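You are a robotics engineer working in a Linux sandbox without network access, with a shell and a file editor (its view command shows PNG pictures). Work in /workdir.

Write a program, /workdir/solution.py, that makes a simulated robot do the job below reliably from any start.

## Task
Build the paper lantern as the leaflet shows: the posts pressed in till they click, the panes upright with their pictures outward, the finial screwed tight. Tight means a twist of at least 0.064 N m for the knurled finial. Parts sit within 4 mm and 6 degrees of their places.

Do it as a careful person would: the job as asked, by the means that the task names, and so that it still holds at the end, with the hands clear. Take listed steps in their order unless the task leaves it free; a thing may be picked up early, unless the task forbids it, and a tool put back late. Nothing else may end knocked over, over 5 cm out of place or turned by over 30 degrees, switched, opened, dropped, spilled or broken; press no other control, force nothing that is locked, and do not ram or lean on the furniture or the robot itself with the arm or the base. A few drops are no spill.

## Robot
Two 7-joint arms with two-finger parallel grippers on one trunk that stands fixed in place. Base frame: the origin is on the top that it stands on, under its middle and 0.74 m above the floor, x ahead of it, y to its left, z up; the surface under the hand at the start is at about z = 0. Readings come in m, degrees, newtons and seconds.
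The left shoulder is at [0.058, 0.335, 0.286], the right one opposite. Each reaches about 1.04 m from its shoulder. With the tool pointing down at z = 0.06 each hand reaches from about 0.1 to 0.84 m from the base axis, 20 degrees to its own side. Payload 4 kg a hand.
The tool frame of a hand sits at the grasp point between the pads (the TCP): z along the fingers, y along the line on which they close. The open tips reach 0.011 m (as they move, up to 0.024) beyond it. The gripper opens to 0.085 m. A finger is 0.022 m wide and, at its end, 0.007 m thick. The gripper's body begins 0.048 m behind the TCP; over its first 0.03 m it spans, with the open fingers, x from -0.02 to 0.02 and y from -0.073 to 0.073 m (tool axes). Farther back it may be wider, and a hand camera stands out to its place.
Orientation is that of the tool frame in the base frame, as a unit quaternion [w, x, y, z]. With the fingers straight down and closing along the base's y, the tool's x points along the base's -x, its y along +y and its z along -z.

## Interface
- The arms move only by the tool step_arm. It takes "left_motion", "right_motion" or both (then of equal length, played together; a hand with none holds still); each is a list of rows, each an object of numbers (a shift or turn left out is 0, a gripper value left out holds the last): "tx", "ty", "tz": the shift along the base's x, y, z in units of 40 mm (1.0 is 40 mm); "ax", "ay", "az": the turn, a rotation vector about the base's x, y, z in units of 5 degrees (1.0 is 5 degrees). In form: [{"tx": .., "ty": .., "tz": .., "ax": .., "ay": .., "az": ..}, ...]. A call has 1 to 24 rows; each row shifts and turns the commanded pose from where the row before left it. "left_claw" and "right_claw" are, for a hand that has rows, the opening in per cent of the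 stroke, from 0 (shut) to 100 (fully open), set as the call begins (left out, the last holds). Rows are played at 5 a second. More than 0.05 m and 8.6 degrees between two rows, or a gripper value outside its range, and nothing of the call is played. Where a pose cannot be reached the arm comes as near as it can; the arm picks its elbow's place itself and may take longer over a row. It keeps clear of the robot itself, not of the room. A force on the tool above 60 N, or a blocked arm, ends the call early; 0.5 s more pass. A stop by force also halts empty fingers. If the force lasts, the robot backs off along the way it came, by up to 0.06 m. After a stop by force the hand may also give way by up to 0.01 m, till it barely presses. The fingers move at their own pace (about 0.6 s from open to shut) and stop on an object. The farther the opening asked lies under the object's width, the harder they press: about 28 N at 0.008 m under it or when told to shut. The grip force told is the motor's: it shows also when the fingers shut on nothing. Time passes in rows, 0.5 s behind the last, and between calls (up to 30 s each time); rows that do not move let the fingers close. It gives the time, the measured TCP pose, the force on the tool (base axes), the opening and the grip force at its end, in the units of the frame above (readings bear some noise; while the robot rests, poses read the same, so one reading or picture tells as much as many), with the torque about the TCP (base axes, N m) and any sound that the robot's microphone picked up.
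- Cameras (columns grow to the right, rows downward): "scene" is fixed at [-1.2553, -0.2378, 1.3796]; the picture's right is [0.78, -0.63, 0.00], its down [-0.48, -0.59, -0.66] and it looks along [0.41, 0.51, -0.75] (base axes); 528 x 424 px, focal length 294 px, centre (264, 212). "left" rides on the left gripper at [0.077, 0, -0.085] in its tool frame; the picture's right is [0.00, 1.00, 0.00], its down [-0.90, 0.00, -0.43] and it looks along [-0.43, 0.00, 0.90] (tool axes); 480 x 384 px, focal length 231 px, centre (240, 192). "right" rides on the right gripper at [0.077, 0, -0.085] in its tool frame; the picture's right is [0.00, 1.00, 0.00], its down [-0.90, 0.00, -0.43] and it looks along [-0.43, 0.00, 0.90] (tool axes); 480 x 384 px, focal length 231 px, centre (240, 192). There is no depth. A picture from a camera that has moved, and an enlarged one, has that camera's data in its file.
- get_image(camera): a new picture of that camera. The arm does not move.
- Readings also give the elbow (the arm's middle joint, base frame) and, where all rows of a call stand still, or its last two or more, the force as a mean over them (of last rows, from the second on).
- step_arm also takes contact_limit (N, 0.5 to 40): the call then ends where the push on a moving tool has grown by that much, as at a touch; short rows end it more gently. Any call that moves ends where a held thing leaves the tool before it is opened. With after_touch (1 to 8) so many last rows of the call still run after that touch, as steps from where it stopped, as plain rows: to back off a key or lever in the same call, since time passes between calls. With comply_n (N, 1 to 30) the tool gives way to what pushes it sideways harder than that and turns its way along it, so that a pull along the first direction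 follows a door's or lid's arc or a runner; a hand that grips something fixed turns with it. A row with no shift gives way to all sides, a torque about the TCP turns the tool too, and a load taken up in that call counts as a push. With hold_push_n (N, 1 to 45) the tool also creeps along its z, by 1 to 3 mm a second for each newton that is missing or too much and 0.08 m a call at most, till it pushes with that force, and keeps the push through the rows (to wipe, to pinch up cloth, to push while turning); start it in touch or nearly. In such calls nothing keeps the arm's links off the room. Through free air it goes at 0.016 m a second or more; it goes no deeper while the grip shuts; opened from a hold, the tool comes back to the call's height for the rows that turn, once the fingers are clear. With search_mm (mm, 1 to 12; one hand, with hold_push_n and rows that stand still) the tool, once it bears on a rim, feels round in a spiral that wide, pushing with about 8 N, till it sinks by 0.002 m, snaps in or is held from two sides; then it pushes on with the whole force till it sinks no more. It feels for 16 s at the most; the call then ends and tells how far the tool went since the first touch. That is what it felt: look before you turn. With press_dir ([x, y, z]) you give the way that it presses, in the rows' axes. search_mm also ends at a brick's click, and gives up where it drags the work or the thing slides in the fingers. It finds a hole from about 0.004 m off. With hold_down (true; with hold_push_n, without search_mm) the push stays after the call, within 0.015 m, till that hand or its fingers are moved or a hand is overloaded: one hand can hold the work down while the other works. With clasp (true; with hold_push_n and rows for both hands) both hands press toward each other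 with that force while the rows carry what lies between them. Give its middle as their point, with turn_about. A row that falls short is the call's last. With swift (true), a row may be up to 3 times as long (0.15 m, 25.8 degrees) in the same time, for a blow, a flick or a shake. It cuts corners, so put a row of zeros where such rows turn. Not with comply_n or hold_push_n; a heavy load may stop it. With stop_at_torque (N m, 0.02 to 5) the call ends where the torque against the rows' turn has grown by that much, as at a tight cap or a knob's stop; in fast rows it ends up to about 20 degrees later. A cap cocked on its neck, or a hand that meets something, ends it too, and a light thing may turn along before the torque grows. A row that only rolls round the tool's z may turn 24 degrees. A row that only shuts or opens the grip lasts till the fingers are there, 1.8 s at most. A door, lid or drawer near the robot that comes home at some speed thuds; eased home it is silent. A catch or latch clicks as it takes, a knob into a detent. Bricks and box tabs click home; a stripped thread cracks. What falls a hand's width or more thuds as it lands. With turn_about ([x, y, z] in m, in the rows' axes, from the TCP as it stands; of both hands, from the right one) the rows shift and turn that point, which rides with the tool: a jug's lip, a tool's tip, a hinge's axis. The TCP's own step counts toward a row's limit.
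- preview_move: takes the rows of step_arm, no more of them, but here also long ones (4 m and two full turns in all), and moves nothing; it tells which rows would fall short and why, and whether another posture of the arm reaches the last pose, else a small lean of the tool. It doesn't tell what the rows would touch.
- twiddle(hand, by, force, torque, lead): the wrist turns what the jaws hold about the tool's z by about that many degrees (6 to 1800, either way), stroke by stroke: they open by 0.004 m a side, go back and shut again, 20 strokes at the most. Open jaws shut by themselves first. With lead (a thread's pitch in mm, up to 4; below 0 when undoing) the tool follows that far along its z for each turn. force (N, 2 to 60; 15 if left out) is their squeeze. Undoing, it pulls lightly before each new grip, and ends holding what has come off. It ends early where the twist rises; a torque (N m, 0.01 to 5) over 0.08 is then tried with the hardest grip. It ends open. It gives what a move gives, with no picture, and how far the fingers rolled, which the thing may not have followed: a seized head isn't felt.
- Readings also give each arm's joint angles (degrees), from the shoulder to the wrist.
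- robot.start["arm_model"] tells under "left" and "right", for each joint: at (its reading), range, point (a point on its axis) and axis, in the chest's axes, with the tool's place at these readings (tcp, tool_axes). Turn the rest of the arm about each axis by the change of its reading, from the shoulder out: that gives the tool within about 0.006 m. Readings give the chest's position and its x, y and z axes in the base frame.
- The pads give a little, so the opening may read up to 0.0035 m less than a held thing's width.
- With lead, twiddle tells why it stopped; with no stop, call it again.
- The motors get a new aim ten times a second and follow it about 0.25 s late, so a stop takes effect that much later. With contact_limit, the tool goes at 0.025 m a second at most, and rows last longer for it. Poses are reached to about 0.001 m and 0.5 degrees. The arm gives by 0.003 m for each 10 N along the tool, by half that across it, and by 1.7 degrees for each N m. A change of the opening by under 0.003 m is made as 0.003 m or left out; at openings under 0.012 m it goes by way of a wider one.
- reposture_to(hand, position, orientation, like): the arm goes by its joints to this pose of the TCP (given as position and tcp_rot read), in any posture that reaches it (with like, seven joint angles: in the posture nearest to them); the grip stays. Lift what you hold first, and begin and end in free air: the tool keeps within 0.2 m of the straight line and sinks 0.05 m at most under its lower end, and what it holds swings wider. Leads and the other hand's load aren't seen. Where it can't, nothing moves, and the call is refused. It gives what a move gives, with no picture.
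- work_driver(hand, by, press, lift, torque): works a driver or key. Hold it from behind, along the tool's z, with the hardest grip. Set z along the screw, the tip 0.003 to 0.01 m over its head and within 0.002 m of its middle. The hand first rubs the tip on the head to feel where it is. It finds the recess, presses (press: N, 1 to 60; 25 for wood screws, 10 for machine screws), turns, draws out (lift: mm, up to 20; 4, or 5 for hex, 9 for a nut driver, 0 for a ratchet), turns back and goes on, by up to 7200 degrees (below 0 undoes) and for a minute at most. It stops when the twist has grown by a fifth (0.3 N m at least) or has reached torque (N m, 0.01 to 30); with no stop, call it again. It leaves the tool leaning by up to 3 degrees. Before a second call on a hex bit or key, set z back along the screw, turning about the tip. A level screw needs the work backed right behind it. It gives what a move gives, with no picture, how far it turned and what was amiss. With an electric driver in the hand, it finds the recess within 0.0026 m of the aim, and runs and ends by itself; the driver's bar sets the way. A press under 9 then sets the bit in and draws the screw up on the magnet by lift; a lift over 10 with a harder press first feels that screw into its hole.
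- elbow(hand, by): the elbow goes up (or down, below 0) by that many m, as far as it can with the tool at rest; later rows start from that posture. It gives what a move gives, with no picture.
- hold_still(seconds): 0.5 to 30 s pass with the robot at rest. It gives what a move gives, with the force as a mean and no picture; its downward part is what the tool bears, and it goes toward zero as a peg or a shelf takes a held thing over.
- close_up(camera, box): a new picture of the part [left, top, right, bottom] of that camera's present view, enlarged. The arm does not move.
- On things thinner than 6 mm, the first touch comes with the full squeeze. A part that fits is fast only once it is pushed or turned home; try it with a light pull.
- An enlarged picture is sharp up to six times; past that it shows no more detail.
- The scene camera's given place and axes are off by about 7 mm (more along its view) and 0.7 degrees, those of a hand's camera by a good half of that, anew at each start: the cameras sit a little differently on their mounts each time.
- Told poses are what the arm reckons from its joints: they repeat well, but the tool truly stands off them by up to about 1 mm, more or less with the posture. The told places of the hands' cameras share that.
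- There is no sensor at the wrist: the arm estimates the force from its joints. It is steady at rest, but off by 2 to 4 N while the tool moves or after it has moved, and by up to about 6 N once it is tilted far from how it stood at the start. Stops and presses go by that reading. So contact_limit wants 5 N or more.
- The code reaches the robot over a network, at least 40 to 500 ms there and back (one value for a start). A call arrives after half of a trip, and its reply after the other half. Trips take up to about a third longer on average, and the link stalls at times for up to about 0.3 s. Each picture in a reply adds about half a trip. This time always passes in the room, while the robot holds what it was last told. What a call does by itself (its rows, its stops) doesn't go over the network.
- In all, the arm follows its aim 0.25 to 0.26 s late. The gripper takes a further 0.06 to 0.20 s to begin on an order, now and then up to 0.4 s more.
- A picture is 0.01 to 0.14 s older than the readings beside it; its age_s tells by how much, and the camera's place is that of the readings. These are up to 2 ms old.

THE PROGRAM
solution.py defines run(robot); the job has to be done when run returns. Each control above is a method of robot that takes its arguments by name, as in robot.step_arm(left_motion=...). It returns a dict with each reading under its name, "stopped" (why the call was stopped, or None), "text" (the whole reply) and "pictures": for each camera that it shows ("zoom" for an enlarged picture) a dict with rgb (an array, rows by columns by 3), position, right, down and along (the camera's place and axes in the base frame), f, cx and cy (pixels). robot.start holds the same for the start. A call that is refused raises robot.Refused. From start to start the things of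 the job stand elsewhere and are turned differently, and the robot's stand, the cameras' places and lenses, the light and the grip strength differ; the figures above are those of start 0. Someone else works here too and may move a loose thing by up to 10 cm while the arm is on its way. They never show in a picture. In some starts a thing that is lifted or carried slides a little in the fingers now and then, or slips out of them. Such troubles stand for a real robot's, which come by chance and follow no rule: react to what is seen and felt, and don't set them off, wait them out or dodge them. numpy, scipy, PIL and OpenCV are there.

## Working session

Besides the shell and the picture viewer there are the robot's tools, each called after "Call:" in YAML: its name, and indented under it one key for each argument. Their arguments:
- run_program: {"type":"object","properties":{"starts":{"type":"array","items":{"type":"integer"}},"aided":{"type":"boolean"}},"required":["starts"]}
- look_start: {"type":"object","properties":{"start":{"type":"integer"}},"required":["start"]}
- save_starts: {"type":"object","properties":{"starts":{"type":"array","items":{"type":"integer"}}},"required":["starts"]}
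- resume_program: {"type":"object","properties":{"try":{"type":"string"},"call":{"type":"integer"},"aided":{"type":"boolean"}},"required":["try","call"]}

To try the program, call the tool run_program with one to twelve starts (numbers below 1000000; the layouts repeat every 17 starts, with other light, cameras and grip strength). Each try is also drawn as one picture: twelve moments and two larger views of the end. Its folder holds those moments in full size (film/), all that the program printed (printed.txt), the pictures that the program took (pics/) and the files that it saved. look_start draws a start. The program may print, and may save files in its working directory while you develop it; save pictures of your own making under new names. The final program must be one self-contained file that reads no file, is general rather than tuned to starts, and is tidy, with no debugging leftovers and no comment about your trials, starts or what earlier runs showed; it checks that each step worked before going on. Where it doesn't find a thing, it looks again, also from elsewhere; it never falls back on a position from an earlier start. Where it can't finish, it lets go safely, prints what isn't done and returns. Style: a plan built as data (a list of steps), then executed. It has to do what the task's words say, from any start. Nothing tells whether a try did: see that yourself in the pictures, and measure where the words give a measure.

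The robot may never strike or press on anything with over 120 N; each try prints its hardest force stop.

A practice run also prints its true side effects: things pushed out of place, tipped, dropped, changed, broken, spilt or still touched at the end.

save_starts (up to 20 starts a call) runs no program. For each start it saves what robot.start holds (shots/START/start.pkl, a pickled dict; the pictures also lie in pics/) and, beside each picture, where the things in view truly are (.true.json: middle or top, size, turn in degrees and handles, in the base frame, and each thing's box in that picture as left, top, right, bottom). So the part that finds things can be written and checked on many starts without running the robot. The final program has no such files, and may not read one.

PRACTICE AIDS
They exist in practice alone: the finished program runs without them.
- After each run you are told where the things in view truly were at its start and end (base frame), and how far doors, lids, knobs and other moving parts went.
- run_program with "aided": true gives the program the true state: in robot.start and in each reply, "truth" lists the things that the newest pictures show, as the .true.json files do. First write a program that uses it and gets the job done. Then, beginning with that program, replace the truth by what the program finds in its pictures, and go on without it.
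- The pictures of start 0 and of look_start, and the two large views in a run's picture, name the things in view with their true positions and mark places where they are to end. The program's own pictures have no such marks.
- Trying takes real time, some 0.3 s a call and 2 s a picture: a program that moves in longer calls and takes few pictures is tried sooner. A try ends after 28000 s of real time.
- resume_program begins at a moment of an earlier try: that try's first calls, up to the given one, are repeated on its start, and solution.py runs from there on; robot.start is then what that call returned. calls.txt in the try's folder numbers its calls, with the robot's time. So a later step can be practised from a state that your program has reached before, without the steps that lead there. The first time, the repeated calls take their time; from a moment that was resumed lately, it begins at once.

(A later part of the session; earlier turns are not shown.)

```bash
cd /workdir && cat src/30_hand.py src/40_scene.py
```

```text
# ---------------------------------------------------------------- arms

class Hand(Frame):
    """One arm with its gripper and camera; its frame is the tool's."""

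    def __init__(self, rig, name):
        super().__init__()
        self.rig, self.name = rig, name
        self.side = 1.0 if name == "left" else -1.0
        start = rig.reply
        model = start["arm_model"][name]
        chest = shift(*start["chest position"])
        chest[:3, :3] = np.transpose(start["chest axes"])
        _, self.shoulder, _, elbow, _, wrist, _ = apply(chest, model["point"])
        self.upper_arm = np.linalg.norm(elbow - self.shoulder)
        self.forearm = np.linalg.norm(wrist - elbow)
        self.length = np.linalg.norm(apply(chest, model["tcp"]) - wrist)
        self.swivel_sense = np.sign(model["axis"][0][2])
        self.roll_sense = np.sign(np.dot(model["axis"][6], model["tool_axes"][2]))
        self.column = fixed("column", [limb(self.shoulder * [1, 1, 0], self.shoulder, 0.052)])
        self.read_pose()
        self.resync()
        self.mount = inverse(self.pose) @ told_camera(start["pictures"][name])
        self.lens = Frame(np.eye(4))
        self.table_tint = self.held = None

    def reading(self, key):
        return self.rig.reply[f"{self.name}_{key}"]

    def read_pose(self):
        w, x, y, z = self.reading("tcp_rot")
        self.pose = shift(*self.reading("position"))
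        self.pose[:3, :3] = Rotation.from_quat([x, y, z, w]).as_matrix()

    @property
    def opening(self):
        return float(np.clip(self.reading("grip_width"), 0.0, STROKE))

    @property
    def camera(self):
        """The camera's pose in the tool frame, as calibrated."""
        return self.mount @ self.lens.pose

    def posture(self, pose):
        """Reach, wrist bend, last joint's angle and elbow for a tool pose, elbow up."""
        wrist = apply(pose, [0, 0, -self.length])
        reach = np.linalg.norm(wrist - self.shoulder)
        line = unit(wrist - self.shoulder)
        along = (self.upper_arm ** 2 - self.forearm ** 2 + reach ** 2) / (2 * reach)
        out = math.sqrt(max(self.upper_arm ** 2 - along ** 2, 1e-4))
        elbow = self.shoulder + along * line + out * unit(UP - line[2] * line)
        forearm = unit(wrist - elbow) @ pose[:3, :3]
        roll = -self.roll_sense * azimuth(forearm)
        return reach, angle_between(forearm, UP), roll, elbow

    def strain(self, pose):
        """0 for a comfortable tool pose; over 1 where the joints do not allow it."""
        reach, bend, roll, _ = self.posture(pose)
        return max(0.0, (0.32 - reach) / 0.064, (reach - 0.64) / 0.078, (bend - 90) / 24,
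                   (35 - bend) / 23, (abs(roll) - 115) / 55, (0.24 - self.swing(pose)) / 0.1)

    def swing(self, pose):
        """The wrist's distance from the shoulder's upright axis; less where it is behind it."""
        ahead, aside = (apply(pose, [0, 0, -self.length]) - self.shoulder)[:2]
        return math.hypot(max(ahead, 0.0), aside)

    @property
    def twisted(self):
        """Whether the arm has wound itself far out of its upright plane."""
        joints = self.reading("joint angles")
        return abs(joints[2]) > 60 or abs(joints[4]) > 100

    def untwist(self, goal):
        """Goes by the joints to a pose high in the air, with the arm in its upright plane."""
        _, bend, roll, elbow = self.posture(goal)
        wrist = apply(goal, [0, 0, -self.length])
        like = [self.swivel_sense * azimuth(wrist - self.shoulder), angle_between(elbow - self.shoulder, UP),
                0.0, angle_between(elbow - self.shoulder, wrist - elbow), 0.0, bend, roll]
        x, y, z, w = Rotation.from_matrix(goal[:3, :3]).as_quat().tolist()
        self.rig.call("reposture_to", hand=self.name, position=goal[:3, 3].tolist(), orientation=[w, x, y, z],
                      like=[float(angle) for angle in like])
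        self.resync()

    def body(self):
        """The arm and the gripper where they are now."""
        elbow = np.array(self.reading("elbow"))
        wrist, flange = apply(self.pose, [[0, 0, -self.length], [0, 0, -0.2]])
        arm = [limb(self.shoulder, elbow, 0.05), limb(elbow, wrist, 0.048), limb(wrist, flange, 0.046)]
        return [fixed("arm", arm), fixed("gripper", gripper(self.opening), self.pose)]

    def resync(self):
        """Takes the measured pose as the commanded one, after the robot has changed that."""
        self.aim, self.samples = self.pose, 0

    def settle(self):
        """Refines the idea of the commanded pose from a reading in free air."""
        offset, spin = difference(self.aim, self.pose)
        if np.linalg.norm(offset) > 2.2 * MM or np.linalg.norm(spin) > 1.0:
            self.samples = 0
        self.samples += 1
        gain = max(1.0 / self.samples, 0.2)
        self.aim = moved(self.aim, gain * offset, gain * spin)

    def route(self, goals):
        """Poses along straight legs, each turning the way that the last joint allows."""
        start, roll, poses = self.aim, self.reading("joint angles")[6], []
        for goal in goals:
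            offset, _ = difference(start, goal)
            yaw = wrap(azimuth(goal[:3, 1]) - azimuth(start[:3, 1]))
            _, rest = difference(start, moved(goal, spin=(0, 0, -yaw)))
            ways = []
            for swing in (yaw, yaw - math.copysign(360.0, yaw)):
                count = math.ceil(max(np.linalg.norm(offset) / 0.3, 1e-3,
                                      (abs(swing) + np.linalg.norm(rest)) / 45.0))
                leg = [moved(moved(start, offset * k / count, rest * k / count),
                             spin=(0, 0, swing * k / count)) for k in range(1, count + 1)]
                rolls = np.unwrap([roll] + [self.posture(p)[2] for p in [start] + leg], period=360)
                ways.append((max(abs(rolls[-1]), 178.0), abs(swing), rolls[-1], leg))
            _, _, roll, leg = min(ways, key=lambda way: way[:2])
            poses += leg
            start = goal
        return poses

    def rows(self, poses, step=None):
        """Rows that lead from the commanded pose through the poses."""
        rows = []
        for start, end in zip([self.aim] + poses, poses):
            offset, spin = difference(start, end)
            count = 1
            if step:
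                count = math.ceil(max(np.linalg.norm(offset) / step, 1e-3,
                                      np.linalg.norm(spin) / min(8.4, 600 * step)))
            values = [*(offset / 0.04 / count), *(spin / 5.0 / count)]
            rows += [dict(zip(("tx", "ty", "tz", "ax", "ay", "az"), map(float, values)))] * count
        return rows

    def can_follow(self, goals):
        """Asks the robot whether the arm gets through the poses from where it is."""
        try:
            rows = self.rows(self.route(goals))
            text = self.rig.robot.preview_move(**{f"{self.name}_motion": rows})["text"]
        except self.rig.robot.Refused:
            return False
        return "fall short" not in text

    def play(self, rows, opening=None, **options):
        """Plays rows, in as many calls as they need, until one is stopped."""
        if opening is not None:
            options[f"{self.name}_claw"] = float(np.clip(100.0 * opening / STROKE, 0.0, 100.0))
        for first in range(0, len(rows), 24):
            options[f"{self.name}_motion"] = rows[first:first + 24]
            reply = self.rig.call("step_arm", **options)
            if reply["stopped"]:
                self.resync()
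                break
        if self.held and not self.holds(self.held):
            self.resync()
            raise Trouble(f"the {self.held.name} has left the fingers")
        return reply

    def holds(self, part):
        return max(part.width - 4 * MM, 0.4 * part.width) < self.opening < part.width + 3 * MM

    def move(self, *goals, step=0.048, opening=None):
        """Moves through free air."""
        for way in (goals, goals[-1:]):
            stopped = self.play(self.rows(self.route(way), step) + [STILL], opening)["stopped"]
            distance, angle = gap(goals[-1], self.pose)
            if not stopped and distance < 5 * MM and angle < 3:
                self.aim = goals[-1]
                self.settle()
                return
            self.resync()
            if stopped or distance > 0.03 or angle > 10:
                break
        raise Trouble(f"the {self.name} hand did not arrive: {stopped or 'out of reach'}")

    def home_in(self, goal, point, tolerance):
        """Corrects the tool's place until a point of the tool frame is where the goal puts it."""
        for _ in range(4):
            miss = apply(goal, point) - apply(self.pose, point)
            if np.linalg.norm(miss * [1, 1, 0.5]) < tolerance:
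                break
            self.play(self.rows([moved(self.aim, 0.8 * miss)]) + [STILL])
        self.aim, self.samples = goal, 0

    def feel(self, *goals, step=3 * MM, force=6.0):
        """Moves slowly until the last goal or a touch; tells whether it touched."""
        touched = bool(self.play(self.rows(list(goals), step), contact_limit=force)["stopped"])
        if not touched:
            self.aim = goals[-1]
        return touched

    def press(self, force, rows=4, **options):
        """Pushes straight down with a force, in newtons."""
        self.play([STILL] * rows, hold_push_n=force, press_dir=[0.0, 0.0, -1.0], **options)
        self.resync()

    def set_opening(self, opening):
        self.play([STILL] * 4, opening)

    def look(self, points=None, margin=1.15):
        """A picture: the whole one, or the enlarged part that holds the points."""
        box = None if points is None else self.frame_box(points, margin)
        if box is None:
            picture = self.rig.robot.get_image(camera=self.name)["pictures"][self.name]
        else:
            picture = self.rig.robot.close_up(camera=self.name, box=box)["pictures"]["zoom"]
        self.pose = told_camera(picture) @ inverse(self.mount)
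        view = View(picture, self.lens, self.rig.body(), self.table_tint)
        self.table_tint = view.table_tint
        return view

    def frame_box(self, points, margin):
        """The part of the picture that holds the points; None where that is all of it."""
        whole = self.rig.robot.start["pictures"][self.name]
        size = np.array(whole["rgb"].shape[1::-1], float)
        local = apply(inverse(self.pose @ self.camera), points)
        pixels = local[:, :2] / np.maximum(local[:, 2:], 0.02) * whole["f"] + [whole["cx"], whole["cy"]]
        low, high = np.clip(pixels.min(0), 0, size), np.clip(pixels.max(0), 0, size)
        width = 10 * math.ceil(max(margin * ((high - low) / size).max(), 1 / 6) * size[0] / 10)
        if width >= size[0]:
            return None
        extent = size * width / size[0]
        corner = np.round(np.clip((low + high - extent) / 2, 0, size - extent))
        return [round(v) for v in (*corner, *(corner + extent))]

    def viewpoint(self, target, distance, heading, lean):
        """The tool pose from which the camera sees the target in its middle."""
        axes = pointing_down(heading, lean)
        return shift(*(target - apply(axes @ self.camera, [0, 0, distance]))) @ axes


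class Rig:
    """The robot with its latest readings."""

    def __init__(self, robot):
        self.robot, self.reply = robot, robot.start
        self.hands = [Hand(self, "left"), Hand(self, "right")]
        self.stand = [make_mast()] + [hand.column for hand in self.hands]
        self.clicks = 0

    def call(self, tool, **arguments):
        try:
            self.reply = getattr(self.robot, tool)(**arguments)
        except self.robot.Refused as refusal:
            raise Trouble(f"{tool} was refused: {refusal}") from refusal
        for hand in self.hands:
            hand.read_pose()
        heard = " ".join(line for line in self.reply["text"].splitlines() if "heard" in line)
        self.clicks += "snap" in heard or "click" in heard
        return self.reply

    def other(self, hand):
        return self.hands[hand is self.hands[0]]

    def body(self):
        return self.stand + [thing for hand in self.hands for thing in hand.body()]


# ---------------------------------------------------------------- the workplace

WORK_CENTRE, WORK_RADIUS = np.array([0.3, 0.0, 0.0]), 0.58
PANE_PAINTS = {"house": "yellow", "moon": "blue", "tree": "green", "star": "red"}
GOOD_FIT = 0.5
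VIEW_SPREAD = (0.4, 0.4, 0.4, 0.04, 0.04, 0.04)


class Terrain:
    """The bare table, and heights to keep above: over clutter on it and over all beyond it."""

    CELL, CLUTTER, BEYOND = 0.01, 0.065, 0.3
    middle, radius = WORK_CENTRE, math.inf

    def __init__(self):
        ticks = np.arange(-0.95, 0.95, self.CELL)
        self.grid = np.dstack(np.meshgrid(ticks, ticks, [0.0])) + WORK_CENTRE
        self.bare = np.zeros(self.grid.shape[:2], bool)
        self.clutter, self.beyond = self.bare.copy(), self.bare.copy()
        self.height = np.zeros(self.bare.shape)

    def spread(self, cells):
        """Each cell's distance from the nearest of some cells."""
        return cv2.distanceTransform(np.uint8(~cells), cv2.DIST_L2, 3).clip(0, 1e3) * self.CELL

    def chart(self, views, things):
        table, seen = np.max([evidence([view], [view.depth_map(things)], "table", self.grid) for view in views], axis=0)
        self.bare = table > 0.5
        _, labels, stats, _ = cv2.connectedComponentsWithStats(np.uint8(self.spread(~self.bare) > 0.02))
        large = np.isin(labels, 1 + np.flatnonzero(stats[1:, cv2.CC_STAT_AREA] > 100))
        outline = cv2.convexHull(cv2.findNonZero(np.uint8(self.spread(large) <= 0.03)))
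        self.beyond = cv2.fillConvexPoly(np.zeros(large.shape, np.uint8), outline, 1) == 0
        self.clutter = (seen > 0) & ~self.bare & ~self.beyond
        self.discount(things)

    def discount(self, things):
        """Takes known things out of the clutter, and with them whatever is too small to count."""
        for thing in things:
            self.clutter &= thing.distance(self.grid + 0.012 * UP) > 0.03
        self.clutter &= self.spread(self.spread(~self.clutter) > 0.03) < 0.05
        self.height = np.maximum(self.CLUTTER * np.clip(1.5 - self.spread(self.clutter) / 0.02, 0, 1),
                                 np.minimum(6 * self.spread(~self.beyond), self.BEYOND))

    def match(self, thing):
        """The pose in which a large thing covers most of the clutter; None where it covers little."""
        count = math.ceil(thing.radius / self.CELL) + 3
        patch = np.dstack(np.meshgrid(*[np.arange(-count, count + 1) * self.CELL] * 2, [1 * MM]))
        best = 0.6, None
        for yaw in range(0, int(thing.period), 3):
            outside = thing.solids[0].distance(apply(turn(z=-yaw), patch))
            inner, ring = np.float32(outside < 0), np.float32((outside > 0) & (outside < 0.03))
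            score = cv2.filter2D(np.float32(self.clutter), -1, inner / inner.sum() - 0.3 * ring / ring.sum())
< truncated lines 313-374 >
...)):
        """Poses that lead up, across and down to a goal, as low and straight as is safe."""
        start = hand.aim
        middle = (start[:3, 3] + goal[:3, 3]) / 2
        outward = unit((middle - hand.shoulder) * [1, 1, 0] + [0.03, 0, 0])
        halfway = hand.route([goal])
        halfway = halfway[(len(halfway) - 1) // 2]
        for bulge in (0.0, 0.1, 0.2):
            via = [moved(halfway, middle - halfway[:3, 3] + bulge * outward)] if bulge else []
            refusals = 0
            for z in min(start[2, 3], goal[2, 3]) + np.array([0.0, 0.04, 0.08, 0.13, 0.19, 0.26, 0.34]):
                first, *across = [at_height(pose, max(z, pose[2, 3])) for pose in [start, *via, goal]]
                way = [first] * int(z > start[2, 3] + MM) + across + [goal] * int(z > goal[2, 3] + MM)
                if refusals < 2 and self.passable(hand, first, across, max(hand.opening, opening)):
                    if hand.can_follow(way + list(onward)):
                        return way
                    refusals += 1
        return []

    def travel(self, hand, goal, opening=None, onward=()):
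        """Moves to a goal, if there is a safe way to it and the arm could go onward from there."""
        way = self.way_to(hand, goal, opening or 0.0, onward)
        if not way and hand.twisted:
            self.park(hand)
            way = self.way_to(hand, goal, opening or 0.0, onward)
        if way:
            hand.move(*way, opening=opening)
        return bool(way)

    def must_travel(self, hand, goal):
        if not self.travel(hand, goal):
            self.park(self.rig.other(hand))
            self.park(hand)
            if not self.travel(hand, goal):
                raise Trouble(f"there is no free way for the {hand.name} hand")

    def perch(self, hand, forward, sideways, lean=2.0):
        """A pose high over the table, with the camera looking toward the other arm."""
        return shift(forward, hand.side * sideways, 0.42) @ pointing_down(-90 * hand.side, lean)

    def park(self, hand):
        """Takes a hand out of the way, and its arm into an easy posture."""
        lantern = 0.0 if self.base.pose is None else hand.side * self.base.pose[1, 3]
        goal = self.perch(hand, 0.37, max(0.57, lantern + 0.47))
        if gap(hand.pose, goal)[0] > 0.02:
            way = self.way_to(hand, goal, 0.0)
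            if way:
                hand.move(*way)
            else:
                hand.move(at_height(hand.aim, max(hand.aim[2, 3], 0.36)))
                hand.untwist(goal)
        if hand.twisted:
            hand.untwist(goal)

    # ------------------------------------------------------------ looking

    def vantages(self, hand, points, distances, leans, ignored=()):
        """Poses from which a free hand sees the points, as (worth, heading, pose)."""
        target = (points.min(0) + points.max(0)) / 2
        obstacles = self.obstacles(hand)
        found = []
        for heading, distance, lean in itertools.product(range(0, 360, 20), distances, leans):
            pose = hand.viewpoint(target, distance, heading, lean)
            strain = hand.strain(pose)
            if strain < 0.85 and clearance(pose, STROKE, obstacles + [self.terrain])[0] > 0.025:
                eye = apply(pose, hand.camera[:3, 3])
                entries = [thing.entry(eye, points - eye) for thing in obstacles if thing not in ignored]
                seen = np.mean(np.min(entries, axis=0) > 0.98)
                found.append((seen - 0.3 * strain - 0.6 * distance / distances[0], heading, pose))
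        return found

    def tour(self, hand, things, distances, leans):
        """Views of some things from well spread headings, one for each distance."""
        points = np.vstack([thing.extent for thing in things])
        self.park(self.rig.other(hand))
        views, headings = [], []
        for distance in distances:
            def worth(vantage):
                apart = min([abs(wrap(vantage[1] - h)) for h in headings] + [100])
                return vantage[0] + apart / 100 - gap(hand.pose, vantage[2])[1] / 700

            vantages = self.vantages(hand, points, distance * np.array([1, 1.35, 1.8]), leans, things)
            for _, heading, pose in sorted(vantages, key=worth, reverse=True)[:4]:
                if self.travel(hand, pose, STROKE):
                    views.append(hand.look(points, 1.2 + 0.03 / np.ptp(points, axis=0).max()))
                    headings.append(heading)
                    break
        return views

    def nearest_hand(self, point):
        """The free hand that works most easily over a point."""
        def unease(hand):
            return abs(np.linalg.norm((point - hand.shoulder)[:2]) - 0.36)
        return min((hand for hand in self.rig.hands if not hand.held), key=unease)

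    def survey(self, forward=0.3):
        """Wide views of the whole work area from the free hands."""
        views = []
        for hand in sorted(self.rig.hands, key=lambda hand: -hand.side * hand.pose[1, 3]):
            self.park(hand)
        for hand in (hand for hand in self.rig.hands if not hand.held):
            for sideways, lean in ((0.52, 2.0), (0.12, 12.0)):
                if self.travel(hand, self.perch(hand, forward, sideways, lean), STROKE):
                    views.append(hand.look())
            self.park(hand)
        return views

    def spot(self, thing, views, centre, radius, rests, ruled_out=()):
        """Puts a thing where its colours are best seen; tells whether they are seen at all."""
        others = self.known(thing) + list(ruled_out)
        pose, score = max((search(views, thing, rest, centre, radius, others) for rest in rests),
                          key=lambda found: found[1])
        if score > 0.08:
            thing.pose, thing.carrier = pose, None
        return score > 0.08

    def looseness(self, thing):
        """How far a thing at rest may be from where it is thought to be."""
        if thing.carrier is self.pane_rack:
            return 2, 2, 0.3, 0.3, 1.5, 1.5
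        if thing.carrier is self.post_rack:
            return 1.5, 1.5, 0.3, 0.5, 0.5, 2.5
        yaw = 0 if thing.period == 1 and thing.upright else min(12.0, 0.25 / thing.radius)
        return 4.5, 4.5, 0.3, 0, 0, yaw

    def refine(self, thing, views, spread, reach):
        """Fits a thing to the views; gives the share of its outline that is really there."""
        unknowns = [Unknown(thing, spread, shift(*apply(thing.pose, thing.centre)))]
        unknowns += [Unknown(view, VIEW_SPREAD) for view in views[1:]]
        return fit(views, [thing], unknowns, self.known(thing) + self.load(thing), reach)[thing]

    def inspect(self, thing):
        """Looks closely from two sides where a thing seems to be; gives the views if it is there."""
        centre, distance = thing.middle, 0.19 + 1.2 * thing.radius
        views = self.tour(self.nearest_hand(centre), [thing, *self.load(thing)], (distance,) * 2, (-12, 5))
        fits = [(0.0, thing.pose)]
        for rest in thing.rests if views else ():
            if len(thing.rests) == 1 or self.spot(thing, views, centre, 0.03, [rest]):
                fits.append((self.refine(thing, views, self.looseness(thing), 14 * MM), thing.pose))
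        support, thing.pose = max(fits, key=lambda found: found[0])
        if support <= GOOD_FIT:
            return []
        self.terrain.discount([thing])
        return views

    def sightings(self, last):
        """Views to search in, with the range: first around the last known place, then all over."""
        if last is not None:
            area = fixed("area", [block(130, 130, (0, 40))], shift(*last[:2]))
            yield self.tour(self.nearest_hand(last), [area], (0.4, 0.4), (0, 12)), last, 0.2
        for forward in (0.3, 0.2, 0.42):
            yield self.survey(forward), WORK_CENTRE, WORK_RADIUS

    def locate(self, thing):
        """Finds a thing that is not where it was thought to be; gives close views of it."""
        believed = thing.pose
        last = thing.last_seen if believed is None else thing.middle
        for views, centre, radius in self.sightings(last):
            ruled_out = []
            while len(ruled_out) < 3 and views and self.spot(thing, views, centre, radius, thing.rests, ruled_out):
                close = self.inspect(thing)
                if close:
                    return close
                ruled_out.append(fixed("mistake", thing.solids, thing.pose))
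                thing.pose = believed
        raise Trouble(f"the {thing.name} is nowhere to be seen")

    def take_stock(self):
        """Finds all things roughly, in wide views."""
        views = self.survey()
        self.terrain.chart(views, [])
        self.leaflet.pose = self.terrain.match(self.leaflet)
        if self.leaflet.pose is None:
            raise Trouble("the leaflet is not to be seen")
        fit(views, [self.leaflet], [Unknown(self.leaflet, (6, 12, 0, 0, 0, 2))], (), 0.03, 4 * MM)
        for thing in (self.base, self.roof, self.pane_rack, self.post_rack, self.tea_light, self.finial):
            rests = thing.rests if thing is self.finial else thing.rests[:1]
            self.spot(thing, views, WORK_CENTRE, WORK_RADIUS, rests)
            for parts, rack, slots in self.racks():
                for part, slot in zip(parts, slots) if thing is rack and rack.pose is not None else ():
                    part.pose, part.carrier = slot, rack
        self.terrain.chart(views, self.known())

    def free_spots(self, part):
        """Points on the bare table, well away from all things: a few in easy reach of each arm."""
        spare = self.terrain.spare()
        points, spare = self.terrain.grid[spare > 0.035], spare[spare > 0.035]
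        for thing in self.known(part) + self.rig.stand:
            spare = np.minimum(spare, thing.distance(points + 0.012 * UP) - 0.03 * (thing is self.base))
        spots = []
        for hand in self.rig.hands:
            ahead, aside, _ = (points - hand.shoulder).T
            price = (((np.hypot(ahead, aside) - 0.4) / 0.15) ** 2 + np.arctan2(aside, ahead) ** 4
                     - np.minimum(spare, 0.09) / 0.03 + np.linalg.norm(points - self.base.middle, axis=1) / 0.4)
            price[spare < 0.035] = math.inf
            for _ in range(4):
                for spot in spots:
                    price[np.linalg.norm(points - spot, axis=1) < 0.07] = math.inf
                if price.min(initial=math.inf) < 2:
                    spots.append(points[price.argmin()])
        return spots

    def racks(self):
        return [(self.posts, self.post_rack, POST_SLOTS), (list(self.panes.values()), self.pane_rack, PANE_SLOTS)]

    def base_in(self, view, rough):
        """The base's pose as one view alone shows it; None where it shows it badly."""
        base, others = self.base, self.known(self.base)
        base.pose, _ = search([view], base, np.eye(4), rough[:3, 3], 0.03, others)
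        fit([view], [base], [Unknown(base, (5, 5, 5, 0, 0, 3))], others, 16 * MM)
        mark = base.marks[0].dots(4 * MM) * [1, 0.8, 1]
        mark[:, 0] = 0.5 * (mark[:, 0] + mark[:, 0].mean())
        poses = [base.pose @ turn(z=angle) for angle in SQUARE]
        whiteness = [coverage(view, apply(pose, mark), "white", ())[0] for pose in poses]
        base.pose = poses[int(np.argmax(whiteness))]
        support = fit([view], [base], [Unknown(base, (2, 2, 2, 0.3, 0.3, 1))], others)[base]
        found, base.pose = base.pose, rough
        return found if max(whiteness) > 0.3 and support > 0.6 else None

    def calibrate(self, name):
        """Learns how a hand's camera sits on its mount, from views of the base all round."""
        hand, base = next(hand for hand in self.rig.hands if hand.name == name), self.base
        hand.lens.pose = np.eye(4)
        if base.pose is None:
            self.locate(base)
        views = self.tour(hand, [base], (0.24, 0.34, 0.24, 0.3), (0, 12))
        found = [(view, self.base_in(view, base.pose)) for view in views]
        found = [(view, pose) for view, pose in found if pose is not None]
        if len(found) >= 3:
            views, poses = zip(*found)
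            terms = np.vstack([np.hstack([np.eye(3, 2), -view.camera[:3, :3]]) for view in views] + [0.1 * np.eye(5)[2:]])
            places = np.concatenate([pose[:3, 3] for pose in poses] + [np.zeros(3)])
            solution = np.linalg.lstsq(terms, places, rcond=None)[0]
            base.pose, hand.lens.pose = shift(*solution[:2]) @ turn(z=azimuth(poses[0][:3, 0])), shift(*solution[2:])
            unknowns = [Unknown(base, (3, 3, 0, 0, 0, 1), roam=0), Unknown(hand.lens, (2, 2, 3, 0.5, 0.5, 0.5), roam=0)]
            unknowns += [Unknown(view, VIEW_SPREAD, roam=4) for view in views]
            support = fit(views, [base], unknowns, self.known(base), 8 * MM, 1.2 * MM)[base]
            if support > 0.65 and max(gap(view.pose, unknown.start)[0] for view, unknown in zip(views, unknowns[2:])) < 2 * MM:
                return
        hand.lens.pose = np.eye(4)
        self.locate(base)
        raise Trouble("the views of the base do not agree")

    def read_rack(self, parts, rack, slots):
        """Finds which of the parts stands in which slot of their rack, and which way round."""
        views = (rack.pose is not None and self.inspect(rack)) or self.locate(rack)
        waiting = [part for part in parts if part.carrier is not self.base and not isinstance(part.carrier, Hand)]
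        dummies = [fixed("slot", parts[0].solids, rack.pose @ slot) for slot in slots]
        face = np.array([(0, y, z) for y in np.linspace(-0.7, 0.7, 9) for z in np.linspace(0.35, 0.9, 9)])
        face = face * parts[0].corners.max(0)

        def shown(dummy, paint):
            shares = []
            for view in views:
                others = [d for d in dummies if d is not dummy]
                share, visible = coverage(view, apply(dummy.pose, face), paint, others)
                frontal = unit(view.eye - dummy.middle) @ dummy.pose[:3, 0]
                shares.append((share, visible * (abs(frontal) + 0.05), np.sign(frontal)))
            return np.transpose(shares)

        free = list(dummies)
        for part in waiting:
            seen = [np.average(share, weights=weight + 1e-6) for share, weight, _ in (shown(d, part.paint) for d in free)]
            if max(seen) > 0.2:
                dummy = free.pop(int(np.argmax(seen)))
                white, weight, side = shown(dummy, "paper")
                flipped = part.period == 180 and ((white - 0.1) * weight * side).sum() > 0
                part.pose, part.carrier = inverse(rack.pose) @ dummy.pose @ turn(z=180 * flipped), rack
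            elif part.carrier is rack:
                part.forget()
        standing = self.load(rack)
        spread = (1, 1.5, 0.3, 0.3, 2.5, 1) if parts[0].period == 180 else (0.7, 0.7, 0.3, 0.7, 0.7, 2)
        fit(views, standing, [Unknown(part, spread) for part in standing], self.known(), 8 * MM)
```

```bash
cd /workdir && sed -n 48,118p src/40_scene.py
```

```text
        best = 0.6, None
        for yaw in range(0, int(thing.period), 3):
            outside = thing.solids[0].distance(apply(turn(z=-yaw), patch))
            inner, ring = np.float32(outside < 0), np.float32((outside > 0) & (outside < 0.03))
            score = cv2.filter2D(np.float32(self.clutter), -1, inner / inner.sum() - 0.3 * ring / ring.sum())
            peak = np.unravel_index(score.argmax(), score.shape)
            if score[peak] > best[0]:
                best = score[peak], shift(*self.grid[peak]) @ turn(z=yaw)
        return best[1]

    def distance(self, points):
        cells = np.rint((points[:, :2] - self.grid[0, 0, :2]) / self.CELL).astype(int).clip(0, len(self.grid) - 1)
        return points[:, 2] - self.height[cells[:, 1], cells[:, 0]]

    def spare(self):
        """How far each cell is from anything but bare table."""
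        return self.spread(~self.bare | (self.height > 0))


class Workplace:
    """What is known of the things on the table, and the ways to look at and get about them."""

    def __init__(self, robot):
        self.rig = Rig(robot)
        self.base, self.leaflet = make_base(), make_leaflet()
        self.post_rack, self.pane_rack = make_post_rack(), make_pane_rack()
        self.posts = [make_post() for _ in SOCKETS]
        self.panes = {picture: make_pane(picture, paint) for picture, paint in PANE_PAINTS.items()}
        self.tea_light, self.roof, self.finial = make_tea_light(), make_roof(), make_finial()
        self.parts = [*self.posts, self.tea_light, *self.panes.values(), self.roof, self.finial]
        self.terrain = Terrain()

    def known(self, *but):
        """The things whose places are known, but for some and what they carry."""
        things = [self.base, self.leaflet, self.post_rack, self.pane_rack, *self.parts]
        return [t for t in things if t.pose is not None and t not in but and t.carrier not in but]

    def load(self, carrier):
        return [part for part in self.parts if part.pose is not None and part.carrier is carrier]

    # ------------------------------------------------------------ getting about

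    def obstacles(self, hand):
        return self.known(hand) + self.rig.stand + self.rig.other(hand).body()

    def passable(self, hand, start, goals, opening):
        """Whether hand and load keep well off all things on the way through the goals."""
        things = self.known(hand) + [self.terrain]
        robot = self.rig.stand + self.rig.other(hand).body()
        poses = hand.route([start] + goals)[len(hand.route([start])) - 1:]
        least_swing = min(0.14, hand.swing(start) - MM, hand.swing(goals[-1]) - MM)
        for a, b in zip(poses, poses[1:]):
            offset, spin = difference(a, b)
            count = math.ceil(max(np.linalg.norm(offset) / 0.03, np.linalg.norm(spin) / 15, 1))
            for share in np.linspace(0, 1, count + 1):
                pose = moved(a, share * offset, share * spin)
                if hand.swing(pose) < least_swing:
                    return False
                if clearance(pose, opening, things)[0] < 0.02 or clearance(pose, opening, robot)[0] < 0:
                    return False
                if hand.held:
                    dots = apply(pose @ hand.held.pose, hand.held.solids[0].dots(0.012))
                    if room(dots, things).min() < 0.02 or room(dots, robot).min() < 0.005:
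                        return False
        return True

    def way_to(self, hand, goal, opening, onward=()):
        """Poses that lead up, across and down to a goal, as low and straight as is safe."""
        start = hand.aim
        middle = (start[:3, 3] + goal[:3, 3]) / 2
        outward = unit((middle - hand.shoulder) * [1, 1, 0] + [0.03, 0, 0])
```

```bash
cd /workdir && cat src/50_job.py
```

```text
# ---------------------------------------------------------------- the job

HOVER = 0.07
RELEASE = 0.014
SEAT_TOLERANCE = (3 * MM, 4.5)
TIGHT = 0.1


class Job(Workplace):
    """Takes the parts and fits them to the lantern."""

    def __init__(self, robot):
        super().__init__(robot)
        self.clicked = set()

    # ------------------------------------------------------------ taking a part

    def open_width(self, part):
        return part.width + 0.022

    def unease(self, hand, pose):
        """The price of a tool pose for the arm; infinite where it cannot be reached."""
        strain = max(hand.strain(pose), hand.strain(raised(pose, 0.1)))
        reach, _, roll, _ = hand.posture(pose)
        tilt = angle_between(pose[:3, 2], -UP)
        if strain > 0.92 or tilt > 92:
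            return math.inf
        return strain + ((reach - 0.43) / 0.3) ** 2 + (roll / 400) ** 2 + tilt / 90 + (tilt / 60) ** 2

    def crowding(self, poses, openings, obstacles):
        """The price of tool poses for their nearness to obstacles; infinite where they touch."""
        least = math.inf
        for pose, opening in itertools.product(poses, openings):
            anywhere, body = clearance(pose, opening, obstacles)
            if anywhere < 0:
                return math.inf
            least = min(least, body)
        return max(0.0, 1.0 - least / 0.015)

    def grasp_plans(self, part, places, most_lean):
        """Hands, grasps and places for taking a part and putting it there, the easiest first.

        The costly check for room is made only for the plans that get to the head of the queue.
        """
        source, grasps = part.world, list(part.grasps(most_lean))
        there = self.known(part) + self.rig.stand + [self.terrain]
        queue = []
        for (h, hand), (g, (grasp, price)) in itertools.product(enumerate(self.rig.hands), enumerate(grasps)):
            price += self.unease(hand, source @ grasp)
            if price < math.inf and abs((source @ grasp)[2, 1]) < 0.35:
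                queue += [(price + self.unease(hand, place @ grasp) + gap(source, place)[1] / 900, 0, h, g, p)
                          for p, place in enumerate(places)]

        @functools.cache
        def at_source(g):
            pose = source @ grasps[g][0]
            poses = [pose, pose @ shift(z=-0.03), pose @ shift(z=-HOVER), raised(pose, 0.04), raised(pose, 0.1)]
            return self.crowding(poses, (part.width + 5 * MM, self.open_width(part)), there + [part])

        def at_place(g, p):
            poses = [raised(places[p] @ grasps[g][0], height) for height in (0, 0.03, 0.07, 0.12)]
            return self.crowding(poses, (part.width + 5 * MM, part.width + RELEASE),
                                 there + [fixed(part.name, part.solids, places[p])])

        heapq.heapify(queue)
        while queue and queue[0][0] < math.inf:
            price, checks, h, g, p = heapq.heappop(queue)
            if checks == 2:
                yield self.rig.hands[h], grasps[g][0], places[p]
            else:
                heapq.heappush(queue, (price + (at_place(g, p) if checks else at_source(g)), checks + 1, h, g, p))

    def hover_over(self, part, places, most_lean):
        """Brings a hand over a part by the easiest plan that its arm can see through."""
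        tries = collections.Counter()
        for hand, grasp, place in self.grasp_plans(part, places, most_lean):
            kind = hand, grasp[:3, :3].tobytes()
            tries[kind] += 1
            if tries[kind] > 3:
                continue
            if len(tries) > 10:
                break
            taking, putting = part.world @ grasp, place @ grasp
            self.park(self.rig.other(hand))
            onward = [taking, raised(taking, 0.08), raised(putting, 0.08), putting]
            if self.travel(hand, taking @ shift(z=-HOVER), self.open_width(part), onward):
                return hand, grasp, place
        raise NoGrasp(f"no hand can take the {part.name} where it is")

    def refind(self, part):
        """Looks for a part again: first on the lantern or in the rack that it belongs to."""
        if part.carrier is self.base:
            self.find_lantern()
            if self.seen_in_place(part, self.close_views(part)):
                return
        for parts, rack, slots in self.racks():
            if part in parts:
                self.read_rack(parts, rack, slots)
                if part.carrier is rack:
                    return
        part.forget()
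        self.locate(part)

    def recheck(self, hand, part):
        """How far the hand's camera finds a part from where it was thought to be."""
        expected = part.pose
        view = hand.look(part.extent, 1.15 + 0.015 / part.radius)
        if self.refine(part, [view], self.looseness(part), 10 * MM) < GOOD_FIT:
            part.pose = expected
            return math.inf
        return gap(expected, part.pose)[0]

    def approach(self, part, places, most_lean=90):
        """Brings the open fingers around a part; gives the hand, the grasp and the place."""
        if part.pose is None:
            self.refind(part)
        for _ in range(5):
            hand, grasp, place = self.hover_over(part, places(), most_lean)
            miss = self.recheck(hand, part)
            if miss < 8 * MM:
                goal = part.world @ grasp
                hand.move(goal @ shift(z=-0.045), step=0.02)
                if hand.feel(goal, step=5 * MM, force=9.0):
                    miss = math.inf
                else:
                    hand.home_in(goal, [0, 0, 0.01], 0.8 * MM)
                    miss = self.recheck(hand, part)
                if miss < 3 * MM:
                    return hand, grasp, place
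                hand.move(goal @ shift(z=-HOVER), step=0.02)
            if miss == math.inf:
                self.refind(part)
        raise Trouble(f"the fingers do not get around the {part.name}")

    def take(self, part, places):
        """Picks a part up; gives the place, of those that are alike, that suits the grasp."""
        hand, grasp, place = self.approach(part, places)
        hand.set_opening(0.0)
        if not hand.holds(part):
            hand.set_opening(self.open_width(part))
            hand.move(hand.aim @ shift(z=-HOVER), step=0.02)
            part.forget()
            raise Trouble(f"the fingers missed the {part.name}")
        lift = part.world[:3, 2] if part.upright else UP
        part.pose, part.carrier, hand.held = inverse(grasp), hand, part
        hand.move(moved(hand.aim, 0.03 * lift), step=0.01)
        return place

    def standing_places(self, part):
        return [shift(*spot) @ turn(z=angle) for spot in self.free_spots(part) for angle in ROUND]

    def lying_places(self, part):
        """Poses for a part on the free table from which a slanted hand takes it most easily."""
        others = self.known(part) + self.rig.stand + [self.terrain]
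        height, depth = part.holds[min(1, len(part.holds) - 1)]
        grasps = [shift(z=height) @ pointing_down(heading, lean) @ shift(z=depth - tip_reach(part.width))
                  for heading, lean in ((180, 45), (0, -45))]

        def price(place):
            return min(self.unease(hand, place @ grasp) + self.crowding([raised(place @ grasp, 5 * MM)], [STROKE], others)
                       for hand in self.rig.hands for grasp in grasps)

        return sorted((place @ part.rests[1] for place in self.standing_places(part)), key=price)[:8]

    def set_down(self, hand, place):
        self.must_travel(hand, raised(place, 0.04) @ inverse(hand.held.pose))
        self.lower(hand, raised(place, -1.5 * MM), force=10.0)
        self.let_go(hand, place, None)

    def put_away(self, hand):
        """Sets the held part down on a free spot of the table."""
        part = hand.held
        places = self.standing_places(part) + self.lying_places(part)
        others = self.known(part) + self.rig.stand + [self.terrain]

        def price(place):
            tool = place @ inverse(part.pose)
            return self.unease(hand, tool) + self.crowding([raised(tool, 3 * MM)], [hand.opening], others)

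        if min(map(price, places), default=math.inf) == math.inf:
            raise Trouble(f"there is no free spot for the {part.name}")
        self.set_down(hand, min(places, key=price))

    def rearrange(self, part):
        """Takes a part to a free spot: standing if it has a flat foot and a hand can do it, else lying."""
        try:
            place = self.take(part, lambda: [] if part in self.posts else self.standing_places(part))
        except NoGrasp:
            place = self.take(part, lambda: self.lying_places(part))
        self.set_down(part.carrier, place)
        if not self.inspect(part):
            self.locate(part)

    # ------------------------------------------------------------ lining it up

    def anchor(self):
        """The frame that the next part is fitted to, and the things that show where it is."""
        if self.roof.carrier is self.base:
            return self.roof, [self.roof]
        return self.base, [self.base] + [post for post in self.posts if post.carrier is self.base]

    def find_lantern(self):
        """Finds the lantern after it has been moved."""
        before = self.base.pose
        self.locate(self.base)
        self.base.pose = min((self.base.pose @ turn(z=angle) for angle in SQUARE), key=lambda pose: gap(before, pose)[1])

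    def watch(self, hand, points):
        """The other hand's view of some points, from the side of this hand's camera."""
        observer = self.rig.other(hand)
        sideways = azimuth(hand.pose[:3, 1])

        def worth(vantage):
            seen, heading, pose = vantage
            return (seen + 0.6 * abs(math.cos(math.radians(heading - sideways)))
                    + 0.3 * (gap(observer.pose, pose)[0] < 0.02))

        vantages = self.vantages(observer, points, (0.38, 0.46), (-30, -15), [hand.held])
        for _, _, pose in sorted(vantages, key=worth, reverse=True)[:5]:
            if gap(observer.pose, pose)[0] < 0.02 or self.travel(observer, pose, STROKE):
                return [observer.look(points, 1.2)]
        return []

    def surroundings(self, part, place):
        """The points that a picture of a part over its place should hold."""
        seat = apply(self.base.world @ place, part.corners)
        level = max(seat[:, 2].min(), min(seat[:, 2].max(), part.extent[:, 2].min() - 0.015))
        rim = apply(self.base.world @ place, block(*(np.abs(part.corners[:, :2]).max(0) / MM + 22), 1).corners)
        return np.vstack([part.extent, rim * [1, 1, 0] + level * UP])

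    def measure(self, hand, views):
        """Fits the held part and the lantern to the views, of which the first is the hand's own."""
        part, (anchor, marks) = hand.held, self.anchor()
        unknowns = [Unknown(self.base, (2, 2, 0.5, 0.1, 0.1, 0.7), shift(*anchor.middle))]
        unknowns += [Unknown(view, (1, 1, 1, 0.1, 0.1, 0.1), roam=2) for view in views[1:]]
        unknowns += [Unknown(part, (3, 0.5, 3, 0.4, 3, 0.5), np.eye(4), roam=1.3)]
        support = fit(views, [part, *marks], unknowns, self.known(), 12 * MM)
        return support[part], max(support[mark] for mark in marks)

    def line_up(self, hand, place, entry):
        """Brings the held part over its place, which it enters at a height, and measures both."""
        part = hand.held

        def above(height):
            return raised(self.base.world @ place, height) @ inverse(part.pose)

        top = max(thing.extent[:, 2].max() for thing in [self.base, *self.load(self.base)])
        high = max(top + 0.025 - place[2, 3], entry + 0.025)
        for _ in range(4):
            self.must_travel(hand, above(high))
            anchor, marks = self.anchor()
            view = hand.look(np.vstack([anchor.extent, part.extent]))
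            unknown = Unknown(self.base, (3, 3, 0, 0, 0, 1.5))
            if max(fit([view], marks, [unknown], self.known(), 10 * MM).values()) > GOOD_FIT:
                break
            unknown.set(np.zeros(6))
            self.find_lantern()
        for _ in range(3):
            goal = above(entry + 0.015)
            if hand.feel(goal, step=5 * MM, force=8.0):
                raise Trouble(f"the {part.name} met something on its way down")
            hand.play([STILL])
            points = self.surroundings(part, place)
            views = [hand.look(points)] + self.watch(hand, points)
            if min(self.measure(hand, views)) < GOOD_FIT:
                raise Trouble(f"the {part.name} and its place are not seen clearly")
            distance, angle = gap(hand.pose, above(entry + 0.015))
            if distance < 5 * MM and angle < 3:
                return

    def steer(self, hand, goal, tolerance):
        """Moves the held part's foot exactly to a pose."""
        hand.resync()
        tool = goal @ inverse(hand.held.pose)
        hand.move(tool, step=5 * MM)
        hand.home_in(tool, hand.held.pose[:3, 3], tolerance)

    def lower(self, hand, *goals, step=3 * MM, force=6.0):
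        """Leads the held part through poses until it touches something."""
        return hand.feel(*(goal @ inverse(hand.held.pose) for goal in goals), step=step, force=force)

    def height_over(self, part, seat):
        return part.world[2, 3] - seat[2, 3]

    # ------------------------------------------------------------ seating it

    def seat_post(self, hand, seat):
        part, clicks = hand.held, self.rig.clicks
        self.steer(hand, raised(seat, 14.5 * MM), 0.5 * MM)
        self.lower(hand, raised(seat, -1 * MM))
        for force, options in ((8, {}), (12, {"search_mm": 3})):
            if self.rig.clicks == clicks and self.height_over(part, seat) > 8 * MM:
                hand.press(force, **options)
        if self.rig.clicks == clicks:
            if self.height_over(part, seat) > 7 * MM:
                raise Trouble("the post does not find its socket")
            hand.press(20, rows=8)
        if self.rig.clicks > clicks:
            self.clicked.add(part)

    def push_home(self, post):
        """Presses on a post's top with the shut fingers, for more force than a grip can pass on."""
        top = apply(post.world, [0, 0, post.corners[:, 2].max()])
        hand, clicks = min(self.rig.hands, key=lambda hand: np.linalg.norm(hand.pose[:3, 3] - top)), self.rig.clicks
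        goal = shift(*top) @ pointing_down(azimuth(hand.pose[:3, 1]) - 90) @ shift(z=-tip_reach(0.0))
        self.must_travel(hand, raised(goal, 0.04))
        hand.move(raised(goal, 0.015), step=0.02, opening=0.0)
        hand.feel(raised(goal, -2 * MM))
        for force in (30, 38, 45):
            if self.rig.clicks == clicks:
                hand.press(force, rows=8)
        if self.rig.clicks > clicks:
            self.clicked.add(post)
        hand.move(raised(goal, 0.05), step=0.02)

    def seat_plainly(self, hand, seat, entry):
        """Sets a part down into or onto its seat."""
        part = hand.held
        self.steer(hand, raised(seat, entry + 3 * MM), 0.6 * MM)
        self.lower(hand, raised(seat, -2 * MM), step=2 * MM, force=5.0)
        if self.height_over(part, seat) > 0.5 * entry:
            hand.press(6)
        if self.height_over(part, seat) > 0.6 * entry:
            raise Trouble(f"the {part.name} rests on the rim of its seat")

    def seat_pane(self, hand, seat):
        """Dips one corner of the pane into its groove, leans it in there, and lowers the rest."""
        part = hand.held
        corner = shift(y=part.corners[:, 1].max())

        def slanted(sideways, height):
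            return seat @ shift(y=sideways * MM, z=height * MM) @ corner @ turn(x=-4) @ inverse(corner)

        self.steer(hand, slanted(-1.2, 110), 0.5 * MM)
        way = [slanted(-1.2, 101.5), slanted(1.0, 101.5), slanted(0.8, 95), raised(seat, 85 * MM)]
        if not self.lower(hand, *way, step=2 * MM, force=7.0):
            self.lower(hand, raised(seat, -2 * MM), step=5 * MM, force=8.0)
        if 2 * MM < self.height_over(part, seat) < 90 * MM:
            hand.press(6, rows=10)
        if self.height_over(part, seat) > 3 * MM:
            raise Trouble(f"the {part.name} sticks in the grooves")

    def let_go(self, hand, seat, carrier):
        """Leaves the held part on the lantern or the table and draws the fingers clear of it."""
        part, hand.held = hand.held, None
        part.pose, part.carrier = seat, None
        part.attach(carrier)
        hand.set_opening(part.width + RELEASE)
        hand.resync()
        lowest = apply(hand.pose, gripper_dots(round(hand.opening / MM))[0])[:, 2].min()
        hand.move(raised(hand.aim, max(part.extent[:, 2].max() + 0.03 - lowest, 0.05)), step=0.015)

    def close_views(self, part):
        return self.tour(self.nearest_hand(part.middle), [part], (0.3, 0.3), (-25, -10))

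    def seen_in_place(self, part, views):
        """Fits a part on the lantern to the views; tells whether they show it."""
        marks = [self.base] + [post for post in self.posts if post.carrier is self.base and post is not part]
        unknowns = [Unknown(self.base, (1.5, 1.5, 0.5, 0.1, 0.1, 0.7))]
        unknowns += [Unknown(view, (1, 1, 1, 0.1, 0.1, 0.1)) for view in views[1:]]
        unknowns += [Unknown(part, (1.5, 1.5, 2, 1.5, 1.5, 0 if part.period == 1 else 2))]
        if views and fit(views, [part, *marks], unknowns, self.known(), 8 * MM)[part] > GOOD_FIT:
            return True
        for unknown in unknowns:
            unknown.set(np.zeros(6))
        return False

    def confirm(self, part, place):
        """Checks by eye that a part sits in its place; in doubt from two more sides."""
        def sits(views):
            part.pose = place
            if not self.seen_in_place(part, views):
                return None
            distance, angle = gap(part.pose, place)
            return distance < SEAT_TOLERANCE[0] and angle < SEAT_TOLERANCE[1]

        points = np.vstack([part.extent, self.surroundings(part, place)])
        hands = sorted(self.rig.hands, key=lambda hand: np.linalg.norm(hand.pose[:3, 3] - part.middle))
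        verdict = sits([hand.look(points, 1.25) for hand in hands]) or sits(self.close_views(part))
        if verdict is None:
            self.find_lantern()
            verdict = sits(self.close_views(part))
        if not verdict:
            part.forget() if verdict is None else part.attach(None)
            raise Trouble(f"the {part.name} does not sit in its place")

    def install(self, part, place, entry, seat):
        """Takes a part, lines it up, seats it in its own way and lets go of it."""
        turns = (0,) if part.period == 180 else part.headings

        def places():
            return [self.base.world @ place @ turn(z=angle) for angle in turns]

        if isinstance(part.carrier, Hand):
            chosen = min(places(), key=lambda p: self.unease(part.carrier, p @ inverse(part.pose))
                         + gap(p, part.world)[1] / 200)
        else:
            try:
                chosen = self.take(part, places)
            except NoGrasp:
                self.rearrange(part)
                chosen = self.take(part, places)
        hand, chosen = part.carrier, inverse(self.base.world) @ chosen
        self.line_up(hand, chosen, entry)
        seat(hand, self.base.world @ chosen)
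        self.let_go(hand, self.base.world @ chosen, self.base)

    def put_in_place(self, part, place, entry, seat=None):
        if part.carrier is not self.base:
            self.install(part, place, entry, seat or functools.partial(self.seat_plainly, entry=entry))
        self.confirm(part, place)

    # ------------------------------------------------------------ the steps

    def read_posts(self):
        self.read_rack(*self.racks()[0])

    def read_panes(self):
        self.read_rack(*self.racks()[1])

    def stand_finial_up(self):
        if isinstance(self.finial.carrier, Hand):
            self.put_away(self.finial.carrier)
        if self.finial.pose is None or not self.inspect(self.finial):
            self.locate(self.finial)
        for _ in range(4):
            if not self.finial.upright:
                self.rearrange(self.finial)
        if not self.finial.upright:
            raise Trouble("the finial does not stay standing")

    def fit_post(self, index):
        post = self.posts[index]
        if post.carrier is not self.base:
            self.install(post, SOCKETS[index], 12 * MM, self.seat_post)
        if post not in self.clicked:
            self.confirm(post, SOCKETS[index] @ shift(z=1 * MM))
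            self.push_home(post)
        if post not in self.clicked:
            raise Trouble("the post has not clicked")
        post.pose = SOCKETS[index]

    def fit_tea_light(self):
        self.put_in_place(self.tea_light, TEA_LIGHT_PLACE, 6 * MM)

    def fit_pane(self, picture, side):
        self.put_in_place(self.panes[picture], PANE_PLACES[side], 107 * MM, self.seat_pane)

    def fit_roof(self):
        self.put_in_place(self.roof, ROOF_PLACE, 8 * MM)
        # From above, the lantern is now to be told by its roof.
        self.base.solids.append(placed(self.roof.solids[0], self.roof.pose))
        self.base.paint = self.roof.paint

    def fit_finial(self):
        self.put_in_place(self.finial, self.roof.pose @ FINIAL_LOOSE, 3 * MM)

    def tighten_finial(self):
        finial = self.finial
        if finial.carrier is not self.base:
            self.fit_finial()
        hand, _, _ = self.approach(finial, lambda: [finial.world], 0)
        stops = []
        while len(stops) < 12 and stops[-2:] != [True, True]:
            reply = self.rig.call("twiddle", hand=hand.name, by=60 if any(stops[-1:]) else 360,
                                  lead=1.0, force=15, torque=TIGHT)
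            stops.append("torque asked" in str(reply["stopped"]))
        hand.resync()
        hand.move(raised(hand.aim, 0.06), step=0.015)
        self.confirm(finial, self.roof.pose @ FINIAL_HOME)
        if stops[-2:] != [True, True]:
            raise Trouble("the finial does not get tight")

    def stand_clear(self):
        for hand in self.rig.hands:
            self.park(hand)

    def recover(self):
        """After trouble: forgets a part that has slipped out, and lifts the hands into free air."""
        for hand in self.rig.hands:
            hand.resync()
            if hand.held and not hand.holds(hand.held):
                hand.held.forget()
                hand.held = None
            lowest = (hand.held.extent if hand.held else hand.pose[None, :3, 3] - 0.025 * UP)[:, 2].min()
            if lowest < 0.16:
                hand.move(raised(hand.aim, 0.16 - lowest), step=0.015)

    def give_up(self):
        """Sets down what the hands hold and takes them away."""
        self.recover()
        for hand in self.rig.hands:
            if hand.held:
                self.put_away(hand)
        self.stand_clear()


PLAN = [
    ("finding the parts", Job.take_stock),
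    ("calibrating the left camera", Job.calibrate, "left"),
    ("calibrating the right camera", Job.calibrate, "right"),
    ("finding the posts", Job.read_posts),
    ("standing the finial up", Job.stand_finial_up),
    *((f"pressing in post {index + 1}", Job.fit_post, index) for index in range(4)),
    ("setting in the tea light", Job.fit_tea_light),
    ("finding the panes", Job.read_panes),
    ("sliding in the house pane", Job.fit_pane, "house", "back"),
    ("sliding in the moon pane", Job.fit_pane, "moon", "left"),
    ("sliding in the tree pane", Job.fit_pane, "tree", "right"),
    ("sliding in the star pane", Job.fit_pane, "star", "front"),
    ("putting on the roof", Job.fit_roof),
    ("putting on the finial", Job.fit_finial),
    ("screwing the finial tight", Job.tighten_finial),
    ("standing clear", Job.stand_clear),
]
ATTEMPTS = 4


def carry_out(job, name, action, *arguments):
    """Tries a step until it works; tells whether it did."""
    for attempt in range(ATTEMPTS):
        try:
            if attempt:
                job.recover()
            action(job, *arguments)
            return True
        except Trouble as trouble:
            print(f"{name}: {trouble}")
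    return False


def run(robot):
    job = Job(robot)
    for index, step in enumerate(PLAN):
        if not carry_out(job, *step):
            carry_out(job, "letting go", Job.give_up)
            print("Not done:", "; ".join(name for name, *_ in PLAN[index:]))
            return
    print("The lantern is built.")
```

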